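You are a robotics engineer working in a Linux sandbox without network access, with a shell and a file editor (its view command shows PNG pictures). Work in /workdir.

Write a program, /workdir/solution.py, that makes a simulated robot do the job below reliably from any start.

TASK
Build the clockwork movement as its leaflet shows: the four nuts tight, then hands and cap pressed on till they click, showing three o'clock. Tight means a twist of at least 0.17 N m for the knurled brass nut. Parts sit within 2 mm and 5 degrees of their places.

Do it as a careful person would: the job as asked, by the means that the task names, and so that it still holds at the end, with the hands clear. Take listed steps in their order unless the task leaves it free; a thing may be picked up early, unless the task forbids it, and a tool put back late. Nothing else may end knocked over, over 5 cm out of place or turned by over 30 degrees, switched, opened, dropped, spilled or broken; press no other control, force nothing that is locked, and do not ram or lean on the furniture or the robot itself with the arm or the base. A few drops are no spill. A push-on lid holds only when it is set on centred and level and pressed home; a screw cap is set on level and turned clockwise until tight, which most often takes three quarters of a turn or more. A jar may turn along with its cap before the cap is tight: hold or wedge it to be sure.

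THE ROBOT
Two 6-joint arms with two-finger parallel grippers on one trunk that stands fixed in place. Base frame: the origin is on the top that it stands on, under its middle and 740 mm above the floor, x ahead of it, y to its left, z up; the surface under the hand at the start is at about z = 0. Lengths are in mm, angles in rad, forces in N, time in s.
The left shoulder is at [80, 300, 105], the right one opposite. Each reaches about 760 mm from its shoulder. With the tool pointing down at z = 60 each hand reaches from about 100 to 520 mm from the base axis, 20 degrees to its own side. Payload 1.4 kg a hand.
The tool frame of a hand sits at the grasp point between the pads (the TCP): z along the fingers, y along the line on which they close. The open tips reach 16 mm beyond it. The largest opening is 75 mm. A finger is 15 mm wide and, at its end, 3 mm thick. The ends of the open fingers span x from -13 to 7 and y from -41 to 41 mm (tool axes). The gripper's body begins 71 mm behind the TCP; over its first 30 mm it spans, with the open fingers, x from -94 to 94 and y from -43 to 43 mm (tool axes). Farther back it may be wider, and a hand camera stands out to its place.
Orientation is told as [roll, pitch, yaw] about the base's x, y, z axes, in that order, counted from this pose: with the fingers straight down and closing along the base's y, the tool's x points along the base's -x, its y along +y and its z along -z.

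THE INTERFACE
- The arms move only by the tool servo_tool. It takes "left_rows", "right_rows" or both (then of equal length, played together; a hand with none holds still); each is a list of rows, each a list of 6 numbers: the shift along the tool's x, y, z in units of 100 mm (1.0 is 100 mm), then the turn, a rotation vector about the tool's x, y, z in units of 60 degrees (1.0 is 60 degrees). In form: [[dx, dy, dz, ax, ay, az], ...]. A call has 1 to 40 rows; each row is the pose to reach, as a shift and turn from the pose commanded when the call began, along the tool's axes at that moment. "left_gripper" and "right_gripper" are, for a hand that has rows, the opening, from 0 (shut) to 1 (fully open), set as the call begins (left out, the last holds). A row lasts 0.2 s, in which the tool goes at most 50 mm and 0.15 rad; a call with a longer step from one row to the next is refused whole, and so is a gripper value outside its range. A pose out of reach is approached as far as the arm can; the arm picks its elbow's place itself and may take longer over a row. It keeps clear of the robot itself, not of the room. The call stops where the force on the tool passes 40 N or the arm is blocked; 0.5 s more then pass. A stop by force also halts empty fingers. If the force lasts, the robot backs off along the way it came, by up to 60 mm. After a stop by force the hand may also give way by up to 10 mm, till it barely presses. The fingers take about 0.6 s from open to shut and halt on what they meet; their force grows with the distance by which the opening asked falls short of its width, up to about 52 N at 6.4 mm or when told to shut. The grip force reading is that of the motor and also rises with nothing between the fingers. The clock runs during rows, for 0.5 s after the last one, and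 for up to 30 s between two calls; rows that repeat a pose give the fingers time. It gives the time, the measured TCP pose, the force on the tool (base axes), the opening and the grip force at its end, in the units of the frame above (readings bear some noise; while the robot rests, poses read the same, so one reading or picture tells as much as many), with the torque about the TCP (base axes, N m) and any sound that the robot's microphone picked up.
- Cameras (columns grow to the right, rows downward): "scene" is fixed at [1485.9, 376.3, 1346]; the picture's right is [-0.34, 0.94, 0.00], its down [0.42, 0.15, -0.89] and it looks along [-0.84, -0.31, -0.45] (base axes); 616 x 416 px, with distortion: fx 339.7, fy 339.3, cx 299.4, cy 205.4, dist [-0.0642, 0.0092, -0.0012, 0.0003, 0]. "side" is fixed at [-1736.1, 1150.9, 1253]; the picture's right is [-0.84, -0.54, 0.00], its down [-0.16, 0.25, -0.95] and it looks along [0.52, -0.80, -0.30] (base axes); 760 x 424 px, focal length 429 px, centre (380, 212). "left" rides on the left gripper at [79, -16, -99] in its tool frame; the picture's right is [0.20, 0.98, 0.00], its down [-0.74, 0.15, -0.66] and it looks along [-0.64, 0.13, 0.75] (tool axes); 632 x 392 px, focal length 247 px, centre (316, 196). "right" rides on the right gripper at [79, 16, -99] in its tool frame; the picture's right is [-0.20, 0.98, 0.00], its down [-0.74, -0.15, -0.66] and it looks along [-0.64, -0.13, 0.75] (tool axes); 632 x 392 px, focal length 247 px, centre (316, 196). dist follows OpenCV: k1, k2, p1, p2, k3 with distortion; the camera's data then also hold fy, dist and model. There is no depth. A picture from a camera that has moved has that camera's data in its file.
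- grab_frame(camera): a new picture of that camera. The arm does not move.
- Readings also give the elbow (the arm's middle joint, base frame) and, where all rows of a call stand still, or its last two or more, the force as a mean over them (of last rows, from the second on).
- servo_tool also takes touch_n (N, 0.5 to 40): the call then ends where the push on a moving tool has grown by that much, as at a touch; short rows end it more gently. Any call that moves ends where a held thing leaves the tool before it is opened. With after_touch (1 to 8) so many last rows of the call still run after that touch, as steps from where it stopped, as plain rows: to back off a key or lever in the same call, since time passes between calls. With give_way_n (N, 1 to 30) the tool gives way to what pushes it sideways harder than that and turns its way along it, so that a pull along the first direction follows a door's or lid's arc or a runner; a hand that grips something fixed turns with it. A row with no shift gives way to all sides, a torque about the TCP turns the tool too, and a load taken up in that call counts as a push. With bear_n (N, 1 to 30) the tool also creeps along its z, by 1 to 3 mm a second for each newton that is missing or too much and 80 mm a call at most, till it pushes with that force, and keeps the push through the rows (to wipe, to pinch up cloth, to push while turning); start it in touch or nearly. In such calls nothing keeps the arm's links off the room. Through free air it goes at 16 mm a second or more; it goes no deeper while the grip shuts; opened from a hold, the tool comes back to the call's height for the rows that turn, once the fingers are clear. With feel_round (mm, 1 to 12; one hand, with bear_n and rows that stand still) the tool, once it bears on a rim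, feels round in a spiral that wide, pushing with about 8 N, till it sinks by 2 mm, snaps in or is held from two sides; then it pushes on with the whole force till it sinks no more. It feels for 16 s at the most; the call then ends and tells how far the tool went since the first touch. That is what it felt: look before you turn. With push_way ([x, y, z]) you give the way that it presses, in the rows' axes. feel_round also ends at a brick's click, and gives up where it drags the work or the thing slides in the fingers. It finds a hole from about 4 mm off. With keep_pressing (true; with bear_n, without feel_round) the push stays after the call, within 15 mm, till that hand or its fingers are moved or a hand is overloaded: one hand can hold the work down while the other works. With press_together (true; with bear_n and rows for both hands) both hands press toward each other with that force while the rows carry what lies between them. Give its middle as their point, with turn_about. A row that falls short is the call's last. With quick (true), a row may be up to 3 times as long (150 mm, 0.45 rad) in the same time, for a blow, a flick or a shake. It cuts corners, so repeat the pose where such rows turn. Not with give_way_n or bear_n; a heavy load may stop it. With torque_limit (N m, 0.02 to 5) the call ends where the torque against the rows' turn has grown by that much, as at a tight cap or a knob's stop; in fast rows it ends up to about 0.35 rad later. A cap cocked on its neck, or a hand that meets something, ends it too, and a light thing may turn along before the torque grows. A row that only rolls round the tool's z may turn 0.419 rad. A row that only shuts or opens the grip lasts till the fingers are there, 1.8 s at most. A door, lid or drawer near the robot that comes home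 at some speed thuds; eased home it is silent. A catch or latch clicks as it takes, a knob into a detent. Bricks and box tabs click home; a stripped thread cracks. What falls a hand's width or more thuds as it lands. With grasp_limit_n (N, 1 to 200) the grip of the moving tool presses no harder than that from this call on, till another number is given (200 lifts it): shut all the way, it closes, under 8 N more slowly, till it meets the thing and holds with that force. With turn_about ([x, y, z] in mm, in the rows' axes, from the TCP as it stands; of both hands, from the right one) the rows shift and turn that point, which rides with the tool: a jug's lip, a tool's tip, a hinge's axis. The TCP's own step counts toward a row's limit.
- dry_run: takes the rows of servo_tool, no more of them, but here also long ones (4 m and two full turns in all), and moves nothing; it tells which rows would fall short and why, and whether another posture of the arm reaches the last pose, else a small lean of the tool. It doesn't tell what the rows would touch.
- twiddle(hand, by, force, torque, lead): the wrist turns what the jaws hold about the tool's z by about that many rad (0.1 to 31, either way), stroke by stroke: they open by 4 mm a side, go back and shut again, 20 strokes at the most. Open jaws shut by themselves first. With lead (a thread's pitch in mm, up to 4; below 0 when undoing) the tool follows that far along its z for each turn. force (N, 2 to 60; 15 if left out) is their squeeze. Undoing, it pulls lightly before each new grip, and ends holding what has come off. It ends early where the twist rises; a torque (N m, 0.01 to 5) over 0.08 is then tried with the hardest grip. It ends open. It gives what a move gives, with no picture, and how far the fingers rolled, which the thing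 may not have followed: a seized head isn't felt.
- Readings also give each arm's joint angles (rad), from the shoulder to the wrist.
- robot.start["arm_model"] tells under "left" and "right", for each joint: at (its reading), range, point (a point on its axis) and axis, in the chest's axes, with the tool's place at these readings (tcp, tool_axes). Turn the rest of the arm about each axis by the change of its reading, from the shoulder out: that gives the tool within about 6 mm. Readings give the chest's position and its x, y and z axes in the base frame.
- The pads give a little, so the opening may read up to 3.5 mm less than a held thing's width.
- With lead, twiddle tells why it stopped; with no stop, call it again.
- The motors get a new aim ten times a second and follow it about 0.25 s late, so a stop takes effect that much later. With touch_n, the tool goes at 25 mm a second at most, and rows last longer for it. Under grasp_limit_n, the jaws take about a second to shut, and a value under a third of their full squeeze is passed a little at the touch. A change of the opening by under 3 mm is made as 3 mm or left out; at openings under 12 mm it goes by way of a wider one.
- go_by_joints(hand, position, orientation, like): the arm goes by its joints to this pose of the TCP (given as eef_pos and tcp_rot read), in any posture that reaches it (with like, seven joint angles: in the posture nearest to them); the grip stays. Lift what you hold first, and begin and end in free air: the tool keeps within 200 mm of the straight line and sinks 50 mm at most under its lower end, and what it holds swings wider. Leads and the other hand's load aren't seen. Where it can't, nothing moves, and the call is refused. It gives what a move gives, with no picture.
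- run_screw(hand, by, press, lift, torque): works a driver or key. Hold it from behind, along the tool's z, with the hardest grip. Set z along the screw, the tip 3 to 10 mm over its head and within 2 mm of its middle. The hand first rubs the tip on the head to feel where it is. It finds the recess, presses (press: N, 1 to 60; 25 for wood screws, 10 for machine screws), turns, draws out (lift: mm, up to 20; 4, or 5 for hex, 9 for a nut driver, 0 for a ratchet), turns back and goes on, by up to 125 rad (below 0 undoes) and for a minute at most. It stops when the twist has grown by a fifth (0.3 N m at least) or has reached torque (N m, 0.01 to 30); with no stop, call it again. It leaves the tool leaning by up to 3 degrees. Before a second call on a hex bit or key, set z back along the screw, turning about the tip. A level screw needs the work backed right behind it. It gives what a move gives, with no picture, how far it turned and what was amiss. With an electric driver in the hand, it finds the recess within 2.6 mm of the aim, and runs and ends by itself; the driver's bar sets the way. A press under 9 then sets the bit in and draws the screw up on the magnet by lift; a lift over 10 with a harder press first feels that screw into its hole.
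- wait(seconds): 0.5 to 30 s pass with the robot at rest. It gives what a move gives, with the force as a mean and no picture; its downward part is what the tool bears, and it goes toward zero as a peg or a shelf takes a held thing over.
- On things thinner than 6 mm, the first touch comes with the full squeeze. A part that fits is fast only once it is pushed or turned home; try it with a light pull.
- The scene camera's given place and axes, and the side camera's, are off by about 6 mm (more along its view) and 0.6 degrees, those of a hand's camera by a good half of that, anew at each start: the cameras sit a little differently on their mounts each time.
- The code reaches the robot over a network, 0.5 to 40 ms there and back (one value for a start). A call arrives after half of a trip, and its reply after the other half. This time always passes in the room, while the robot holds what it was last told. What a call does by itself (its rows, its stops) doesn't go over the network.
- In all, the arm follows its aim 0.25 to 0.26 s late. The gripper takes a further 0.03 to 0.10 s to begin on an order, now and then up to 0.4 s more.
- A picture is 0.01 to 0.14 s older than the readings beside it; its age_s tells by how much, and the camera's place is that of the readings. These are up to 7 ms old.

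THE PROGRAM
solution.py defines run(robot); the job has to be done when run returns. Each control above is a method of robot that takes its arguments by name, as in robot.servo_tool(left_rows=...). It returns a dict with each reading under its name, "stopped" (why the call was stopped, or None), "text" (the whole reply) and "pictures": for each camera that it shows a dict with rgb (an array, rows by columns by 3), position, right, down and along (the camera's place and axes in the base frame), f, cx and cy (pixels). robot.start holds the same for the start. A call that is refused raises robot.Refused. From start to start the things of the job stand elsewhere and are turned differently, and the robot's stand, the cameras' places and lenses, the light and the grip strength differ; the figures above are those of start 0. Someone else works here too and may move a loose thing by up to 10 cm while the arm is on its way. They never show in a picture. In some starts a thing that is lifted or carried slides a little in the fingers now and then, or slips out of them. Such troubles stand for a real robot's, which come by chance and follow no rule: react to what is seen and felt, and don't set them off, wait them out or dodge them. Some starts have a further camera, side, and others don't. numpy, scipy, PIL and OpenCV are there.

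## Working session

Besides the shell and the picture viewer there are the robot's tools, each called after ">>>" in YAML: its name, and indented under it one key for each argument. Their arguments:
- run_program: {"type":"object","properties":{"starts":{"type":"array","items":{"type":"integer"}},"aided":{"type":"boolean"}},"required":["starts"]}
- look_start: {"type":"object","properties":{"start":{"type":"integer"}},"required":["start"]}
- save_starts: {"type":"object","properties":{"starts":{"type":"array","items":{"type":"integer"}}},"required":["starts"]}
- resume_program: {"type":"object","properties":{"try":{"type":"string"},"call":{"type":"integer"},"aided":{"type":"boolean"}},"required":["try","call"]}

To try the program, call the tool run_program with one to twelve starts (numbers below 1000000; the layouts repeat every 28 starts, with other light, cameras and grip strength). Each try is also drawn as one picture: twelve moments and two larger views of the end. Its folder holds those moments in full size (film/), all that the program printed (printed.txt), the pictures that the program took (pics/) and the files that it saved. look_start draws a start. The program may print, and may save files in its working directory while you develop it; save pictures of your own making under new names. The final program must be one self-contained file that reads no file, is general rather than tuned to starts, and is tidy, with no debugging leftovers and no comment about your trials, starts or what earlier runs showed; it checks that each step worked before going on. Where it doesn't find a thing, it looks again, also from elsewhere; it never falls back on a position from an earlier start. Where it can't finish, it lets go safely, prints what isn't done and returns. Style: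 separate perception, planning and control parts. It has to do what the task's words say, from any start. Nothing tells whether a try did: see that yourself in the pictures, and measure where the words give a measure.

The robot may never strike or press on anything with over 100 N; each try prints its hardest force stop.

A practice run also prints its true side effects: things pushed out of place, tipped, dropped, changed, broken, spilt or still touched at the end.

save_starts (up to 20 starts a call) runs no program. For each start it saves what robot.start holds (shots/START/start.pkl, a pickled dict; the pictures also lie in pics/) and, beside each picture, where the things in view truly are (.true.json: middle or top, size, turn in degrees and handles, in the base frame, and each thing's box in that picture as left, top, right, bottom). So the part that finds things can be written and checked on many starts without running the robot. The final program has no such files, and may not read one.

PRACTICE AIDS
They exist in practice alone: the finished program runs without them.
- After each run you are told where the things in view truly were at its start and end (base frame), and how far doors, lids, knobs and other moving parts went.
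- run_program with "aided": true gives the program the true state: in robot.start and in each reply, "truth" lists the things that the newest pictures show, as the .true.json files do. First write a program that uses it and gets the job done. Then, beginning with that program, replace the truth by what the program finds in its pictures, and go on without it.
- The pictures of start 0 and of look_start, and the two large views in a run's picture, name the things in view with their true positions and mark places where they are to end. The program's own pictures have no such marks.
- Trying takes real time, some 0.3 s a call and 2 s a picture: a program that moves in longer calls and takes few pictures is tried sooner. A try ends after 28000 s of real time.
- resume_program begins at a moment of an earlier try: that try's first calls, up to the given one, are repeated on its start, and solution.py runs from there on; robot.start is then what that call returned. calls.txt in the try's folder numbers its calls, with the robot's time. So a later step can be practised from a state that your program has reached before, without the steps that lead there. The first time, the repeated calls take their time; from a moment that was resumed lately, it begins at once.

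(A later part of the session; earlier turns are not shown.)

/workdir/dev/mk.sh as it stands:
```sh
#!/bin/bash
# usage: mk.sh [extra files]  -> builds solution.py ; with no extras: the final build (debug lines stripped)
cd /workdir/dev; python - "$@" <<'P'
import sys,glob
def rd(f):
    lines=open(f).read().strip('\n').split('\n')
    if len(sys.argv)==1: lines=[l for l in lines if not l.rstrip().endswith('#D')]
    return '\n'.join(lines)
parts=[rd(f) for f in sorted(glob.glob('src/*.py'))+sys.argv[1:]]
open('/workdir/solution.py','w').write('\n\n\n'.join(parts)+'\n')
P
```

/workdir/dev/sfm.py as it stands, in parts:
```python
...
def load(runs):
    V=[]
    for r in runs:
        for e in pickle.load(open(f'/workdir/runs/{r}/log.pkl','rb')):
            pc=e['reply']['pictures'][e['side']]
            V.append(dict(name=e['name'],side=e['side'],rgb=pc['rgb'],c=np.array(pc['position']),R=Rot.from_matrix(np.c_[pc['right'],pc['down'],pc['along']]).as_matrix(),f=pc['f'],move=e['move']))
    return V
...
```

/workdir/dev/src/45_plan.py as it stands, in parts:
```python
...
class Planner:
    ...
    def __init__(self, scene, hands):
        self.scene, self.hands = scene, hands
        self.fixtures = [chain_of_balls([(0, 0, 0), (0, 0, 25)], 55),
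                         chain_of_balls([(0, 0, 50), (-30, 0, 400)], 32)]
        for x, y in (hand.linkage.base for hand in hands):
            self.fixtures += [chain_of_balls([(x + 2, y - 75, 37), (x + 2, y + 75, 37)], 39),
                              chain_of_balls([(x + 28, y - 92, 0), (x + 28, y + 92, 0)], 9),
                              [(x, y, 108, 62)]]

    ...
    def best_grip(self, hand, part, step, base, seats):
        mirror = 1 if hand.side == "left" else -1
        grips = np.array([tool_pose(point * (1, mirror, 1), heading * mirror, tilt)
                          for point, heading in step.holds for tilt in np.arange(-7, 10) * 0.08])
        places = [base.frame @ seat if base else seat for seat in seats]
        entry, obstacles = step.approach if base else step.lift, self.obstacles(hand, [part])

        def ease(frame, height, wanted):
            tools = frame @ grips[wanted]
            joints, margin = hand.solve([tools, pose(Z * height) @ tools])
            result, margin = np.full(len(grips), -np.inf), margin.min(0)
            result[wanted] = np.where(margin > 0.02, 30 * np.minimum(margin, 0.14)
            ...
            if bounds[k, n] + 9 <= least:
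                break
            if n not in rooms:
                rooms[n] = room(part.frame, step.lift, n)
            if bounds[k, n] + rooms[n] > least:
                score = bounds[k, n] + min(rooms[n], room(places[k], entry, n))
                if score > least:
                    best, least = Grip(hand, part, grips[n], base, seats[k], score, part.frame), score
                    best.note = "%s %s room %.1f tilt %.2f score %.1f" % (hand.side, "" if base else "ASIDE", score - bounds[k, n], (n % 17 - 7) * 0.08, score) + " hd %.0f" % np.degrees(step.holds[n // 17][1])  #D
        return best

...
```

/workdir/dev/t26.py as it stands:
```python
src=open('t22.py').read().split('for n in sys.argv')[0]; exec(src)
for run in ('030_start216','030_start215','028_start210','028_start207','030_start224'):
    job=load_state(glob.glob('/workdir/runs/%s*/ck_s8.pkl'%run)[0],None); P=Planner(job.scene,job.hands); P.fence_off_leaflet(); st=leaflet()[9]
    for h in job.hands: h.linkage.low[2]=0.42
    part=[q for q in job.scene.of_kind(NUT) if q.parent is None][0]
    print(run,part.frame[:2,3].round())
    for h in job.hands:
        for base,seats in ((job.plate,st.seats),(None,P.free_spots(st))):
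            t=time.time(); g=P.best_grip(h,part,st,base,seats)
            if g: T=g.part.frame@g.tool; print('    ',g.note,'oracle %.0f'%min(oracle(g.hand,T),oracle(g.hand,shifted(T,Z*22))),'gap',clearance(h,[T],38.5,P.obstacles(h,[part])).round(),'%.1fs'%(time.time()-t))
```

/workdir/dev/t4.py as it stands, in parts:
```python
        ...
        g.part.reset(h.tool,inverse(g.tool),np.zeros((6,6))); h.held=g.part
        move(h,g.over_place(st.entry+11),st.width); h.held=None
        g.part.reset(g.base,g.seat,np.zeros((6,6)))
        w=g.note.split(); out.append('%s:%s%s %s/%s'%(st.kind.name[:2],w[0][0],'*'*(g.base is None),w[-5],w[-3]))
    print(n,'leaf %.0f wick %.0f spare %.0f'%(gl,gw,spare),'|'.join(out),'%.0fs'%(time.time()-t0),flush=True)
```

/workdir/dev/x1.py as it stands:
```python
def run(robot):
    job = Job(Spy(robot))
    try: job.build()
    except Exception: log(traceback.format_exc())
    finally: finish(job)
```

```bash
cd /workdir/dev; sed -i 's/\[(x, y, 108, 62)\]/[(x + 2, y, 106, 56)]/; s/chain_of_balls(\[(x + 2, y - 75, 37), (x + 2, y + 75, 37)\], 39)/chain_of_balls([(x + 4, y - 77, 39), (x + 4, y + 77, 39)], 36)/' src/45_plan.py; ./mk.sh hook.py x1.py; python3 t26.py | grep -v "left ASIDE"
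```

```text
030_start216 [ 123. -233.]
     left  room 1.2 tilt 0.72 score 1.7 hd 210 oracle 3 gap [4.] 0.2s
     right  room 5.7 tilt -0.32 score 8.8 hd 0 oracle 8 gap [6.] 0.6s
     right ASIDE room 5.7 tilt -0.32 score 10.9 hd 0 oracle 8 gap [6.] 0.4s
030_start215 [ 136. -259.]
     left  room -11.0 tilt 0.72 score -10.0 hd 225 oracle 0 gap [2.] 0.1s
     right  room -9.5 tilt -0.24 score -4.7 hd 15 oracle 6 gap [-0.] 0.6s
     right ASIDE room -9.5 tilt -0.24 score -4.1 hd 15 oracle 6 gap [-0.] 0.5s
028_start210 [ 124. -235.]
     left  room 1.2 tilt 0.72 score 0.6 hd 210 oracle -8 gap [4.] 0.2s
     right  room 5.4 tilt -0.32 score 9.4 hd 0 oracle 10 gap [5.] 0.5s
     right ASIDE room 5.4 tilt -0.32 score 10.6 hd 0 oracle 10 gap [5.] 0.4s
028_start207 [ 171. -265.]
     left  room 6.3 tilt 0.56 score 9.4 hd 285 oracle -3 gap [10.] 0.1s
     right  room 8.8 tilt 0.16 score 14.4 hd 75 oracle 3 gap [11.] 0.4s
     right ASIDE room 8.6 tilt 0.08 score 14.5 hd 75 oracle 3 gap [9.] 0.3s
030_start224 [ 111. -200.]
     left  room 7.1 tilt 0.72 score 7.7 hd 225 oracle 3 gap [8.] 0.2s
     right  room 8.0 tilt -0.24 score 10.9 hd 345 oracle 10 gap [8.] 0.5s
     right ASIDE room 8.0 tilt -0.24 score 13.4 hd 345 oracle 10 gap [8.] 0.3s
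```

```bash
cd /workdir/dev; sed -i 's/np.arange(-7, 10) \* 0.08/np.arange(-8, 10) * 0.08/; s/(n % 17 - 7)/(n % 18 - 8)/; s/n \/\/ 17/n \/\/ 18/' src/45_plan.py; ./mk.sh hook.py x1.py; python3 t26.py | grep  "right  "; sed -i "s/w\[-5\],w\[-3\]))/w[-7],w[-5]+'\/'+w[-1]*(st.kind in AIMED)))/; s/st.entry+11/st.approach/" t4.py; nproc; for a in "0 1 2 3 4 5 6" "7 8 9 10 11 12 13" "14 15 16 17 18 19 20" "21 22 23 24 25 26 27"; do python3 t4.py $a > /tmp/t4_${a%% *}.txt 2>&1 & done; wait; cat /tmp/t4_*.txt | sort -n | sed 's/ 9.0\// /g; s/0\.\([0-9][0-9]\)/.\1/g' | cut -c1-260
```

```text
     right  room 5.7 tilt -0.32 score 8.8 hd 0 oracle 8 gap [6.] 0.6s
     right  room 7.5 tilt -0.64 score 9.1 hd 330 oracle 25 gap [10.] 0.6s
     right  room 5.4 tilt -0.32 score 9.4 hd 0 oracle 10 gap [5.] 0.6s
     right  room 8.8 tilt 0.16 score 14.4 hd 75 oracle 3 gap [11.] 0.4s
     right  room 8.0 tilt -0.24 score 10.9 hd 345 oracle 10 gap [8.] 0.5s
2
0 leaf 28 wick 50 spare 0 gr:l .16/|mi:l .24/|sm:l -.08/|es:l .16/|an:l .24/345|fr:r .40/|di:l 3.9/.00/ 10s
1 leaf 45 wick 50 spare 1 gr:l .08/|mi:l 8.6/.16/|sm:l .08/|es:l .08/|an:l .16/345|fr:r .32/|di:l 3.9/.00/ 8s
2 leaf 50 wick 50 spare 0 gr:l .08/|mi:l .24/|sm:l .08/|es:l .16/|an:l .16/345|fr:r .32/|di:l 5.2/.32/ 9s
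3 leaf 49 wick 50 spare 1 gr:l .08/|mi:l .24/|sm:l .08/|es:l .16/|an:l .16/345|fr:r .40/|di:l 3.9/.00/ 9s
4 leaf 38 wick 43 spare -1 gr:l .08/|mi:l .24/|sm:l .08/|es:l .16/|an:l .16/345|fr:r .40/|nu:l .00/|nu:l .00/|nu:l 8.2/.32/|nu:r 7.7/-.24/|di:l 3.9/.00/|ho:l 4.0/.08/68|mi:l 4.0/.08/278|ca:l 6.5/.08/ 33s
5 leaf 44 wick 44 spare 0 gr:l .08/|mi:l .24/|sm:l .08/|es:l .08/|an:l .16/345|fr:r .32/|di:l 3.9/.00/ 6s
6 leaf 44 wick 36 spare 0 gr:l .08/|mi:l .24/|sm:l .08/|es:l .16/|an:l .16/345|fr:r .40/|di:l 3.9/.00/ 7s
7 leaf 35 wick 36 spare 0 gr:l .08/|mi:l .24/|sm:l .08/|es:l .16/|an:l .16/345|fr:r .40/|di:l 4.7/.16/ 9s
8 leaf 38 wick 50 spare 0 gr:l .16/|mi:l .24/|sm:l .16/|es:l .16/|an:l .24/345|fr:r .40/|nu:l .00/|nu:l 8.5/-.08/|nu:l .00/|nu:l .00/|di:l 3.9/.00/|ho:l 4.0/.08/68|mi:l 4.0/.08/292|ca:l 6.5/-.08/ 40s
9 leaf 41 wick 50 spare 1 gr:l .16/|mi:l .24/|sm:l -.08/|es:l .16/|an:l .24/345|fr:r .48/|di:l 3.9/.00/ 9s
10 leaf 36 wick 50 spare 1 gr:l .08/|mi:l .24/|sm:l .08/|es:l .08/|an:l .16/345|fr:r .32/|di:l 3.9/.00/ 8s
11 leaf 39 wick 50 spare 0 gr:l .08/|mi:l .24/|sm:l -.08/|es:l .16/|an:l .24/345|fr:r .40/|di:l 4.8/.24/ 6s
12 leaf 38 wick 50 spare 1 gr:l .16/|mi:l .32/|sm:l .24/|es:l 8.3/.24/|an:l .40/345|fr:r .40/|di:r 5.2/.32/ 6s
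13 leaf 34 wick 50 spare 0 gr:l .08/|mi:l .24/|sm:l .08/|es:l .16/|an:l .16/345|fr:r .32/|di:l 3.9/.00/ 5s
14 leaf 40 wick 49 spare 0 gr:l .08/|mi:l .24/|sm:l .08/|es:l .08/|an:l .16/345|fr:r .40/|di:l 3.9/.00/ 10s
15 leaf 50 wick 50 spare 0 gr:l .16/|mi:l .24/|sm:l -.08/|es:l .16/|an:l .24/345|fr:r .48/|nu:l .00/|di:l 3.9/.00/ 13s
16 leaf 50 wick 46 spare 0 gr:l .08/|mi:l .24/|sm:l .08/|es:l .16/|an:l .16/345|fr:r .40/|di:l 3.9/.00/ 9s
17 leaf 40 wick 33 spare 0 gr:l .16/|mi:l .24/|sm:l .24/|es:l .16/|an:l .24/345|fr:r .48/|di:l 3.9/.00/ 9s
18 leaf 45 wick 42 spare 0 gr:l .08/|mi:l .24/|sm:l .08/|es:l .08/|an:l .16/345|fr:r .40/|di:l 4.8/.24/ 8s
19 leaf 50 wick 50 spare 1 gr:l .16/|mi:l .24/|sm:l .24/|es:l .16/|an:l .24/345|fr:r .32/|di:r 4.8/.24/ 9s
20 leaf 35 wick 48 spare 0 gr:l .16/|mi:l .24/|sm:l -.16/|es:l .16/|an:l .24/345|fr:r .48/|di:l 3.9/.00/ 9s
21 leaf 47 wick 32 spare 1 gr:l .08/|mi:l 8.6/.16/|sm:l .08/|es:l .08/|an:l .16/0|fr:r .32/|di:l 3.9/.00/ 8s
22 leaf 39 wick 29 spare 0 gr:l .08/|mi:l .24/|sm:l .08/|es:l .08/|an:l .16/345|fr:r .40/|di:l 3.9/.00/ 8s
23 leaf 24 wick 50 spare 1 gr:l .16/|mi:l .32/|sm:l .24/|es:l 8.3/.24/|an:l .40/345|fr:r .48/|di:r 5.2/.32/ 9s
24 leaf 50 wick 50 spare 0 gr:l .16/|mi:l .32/|sm:l .24/|es:l 8.3/.24/|an:l .40/345|fr:r .40/|nu:l 8.4/.56/|nu:r 8.4/.56/|di:r 5.2/.32/ 15s
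25 leaf 29 wick 50 spare 0 gr:l .08/|mi:l .24/|sm:l .08/|es:l .08/|an:l .16/345|fr:r .32/|di:l 3.9/.00/ 9s
26 leaf 33 wick 48 spare 0 gr:l .08/|mi:l 8.6/.16/|sm:l .08/|es:l .08/|an:l .16/345|fr:r .40/|nu:l .00/|nu:r 8.7/.40/|nu:r 7.8/-.32/|nu:r 7.3/.08/|di:l 3.9/.00/|ho:l 4.0/.08/68|mi:l 4.1/.00/250|ca:l 6.5/.08/ 30s
27 leaf 40 wick 50 spare 1 gr:l .16/|mi:l .24/|sm:l .08/|es:l .16/|an:l .24/345|fr:r .40/|di:l 3.9/.00/ 5s
```

```bash
cd /workdir/runs/030_start217*; ls raw1[34]*; python3 -c "
import cv2,glob,numpy as np
ims=[cv2.resize(cv2.imread('raw%d_left.png'%n)[::-1,::-1],None,fx=1.3,fy=1.3,interpolation=cv2.INTER_CUBIC) for n in (136,139,142,145)]
cv2.imwrite('/tmp/a.jpg',np.vstack([np.hstack(ims[:2]),np.hstack(ims[2:])]))"; python3 - <<'E'
import pickle
C={c[0]:c for c in pickle.load(open('calls.pkl','rb'))}
T=C[136][3]['truth']; T=T['things'] if isinstance(T,dict) else T
for t in T:
    if 'small wh' in t['name'] or 'peg' in t['name']: print(t)
print(C[131][2]['left_rows'][:8], C[131][3]['left_eef_pos'])
E
grep -h "left the tool" -B3 /workdir/runs/0{26,27,28,29,30}*/log.txt | grep MISHAP | awk '{print $3,$4,$5,$6,$7,$8}' | sort | uniq -c
```

```text
raw136_left.png
raw139_left.png
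raw142_left.png
raw145_left.png
{'name': 'small wheel', 'centre': [305.0, 217.0, 26.0], 'size': [52.0, 52.0, 54.0], 'yaw': -105.0, 'tilt': 35, 'foot_top_z': [-17.0, 69.0]}
{'name': 'peg board', 'centre': [318.0, 315.0, 15.0], 'size': [170.0, 264.0, 30.0], 'yaw': -97.0, 'tilt': 0, 'foot_top_z': [0.0, 30.0]}
[[-0.006773989422842419, -0.08938544558383513, -0.00016073601149201977, 0.004742183902610153, 0.010712294319118172, -0.014314046172970392], [-0.00504943738163945, -0.2529241858372228, -0.07838270494238046, 0.006314067030018149, 0.011898526700517654, -0.03578751024838157], [0.008852396405756054, -0.43962995162787366, -0.1687853612973501, 0.008058358553587285, 0.01344162405486685, -0.06038898966680706], [0.039193749374755955, -0.6453047605776223, -0.27027828763924316, 0.009907309885343154, 0.015389354428060182, -0.08777046909761407], [0.042325379183227485, -0.8595311662032603, -0.37572575987480505, 0.01170256858551409, 0.017429153805929246, -0.11628596500670056], [0.05274754026919595, -1.0661017282658165, -0.47658256195126325, 0.013308675802677906, 0.019573618184747645, -0.14365094819033722], [0.07606625095003779, -1.2509023021239025, -0.5668764682166791, 0.014636058350131202, 0.021693451389434813, -0.1682312082153629], [0.09896796443161975, -1.3729228541452037, -0.586589631740534, 0.01545967191328387, 0.023208995685946563, -0.1847219537695995]] [303.0, 156.7, 147.7]
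      1 anchor stopped in row 8 (left
      1 escape wheel stopped in row 5
      1 escape wheel stopped in row 9
      1 nut stopped in row 17 (right
      1 nut stopped in row 6 (left
      1 nut stopped in row 8 (left
      1 small wheel stopped in row 7
      1 small wheel stopped in row 8
```

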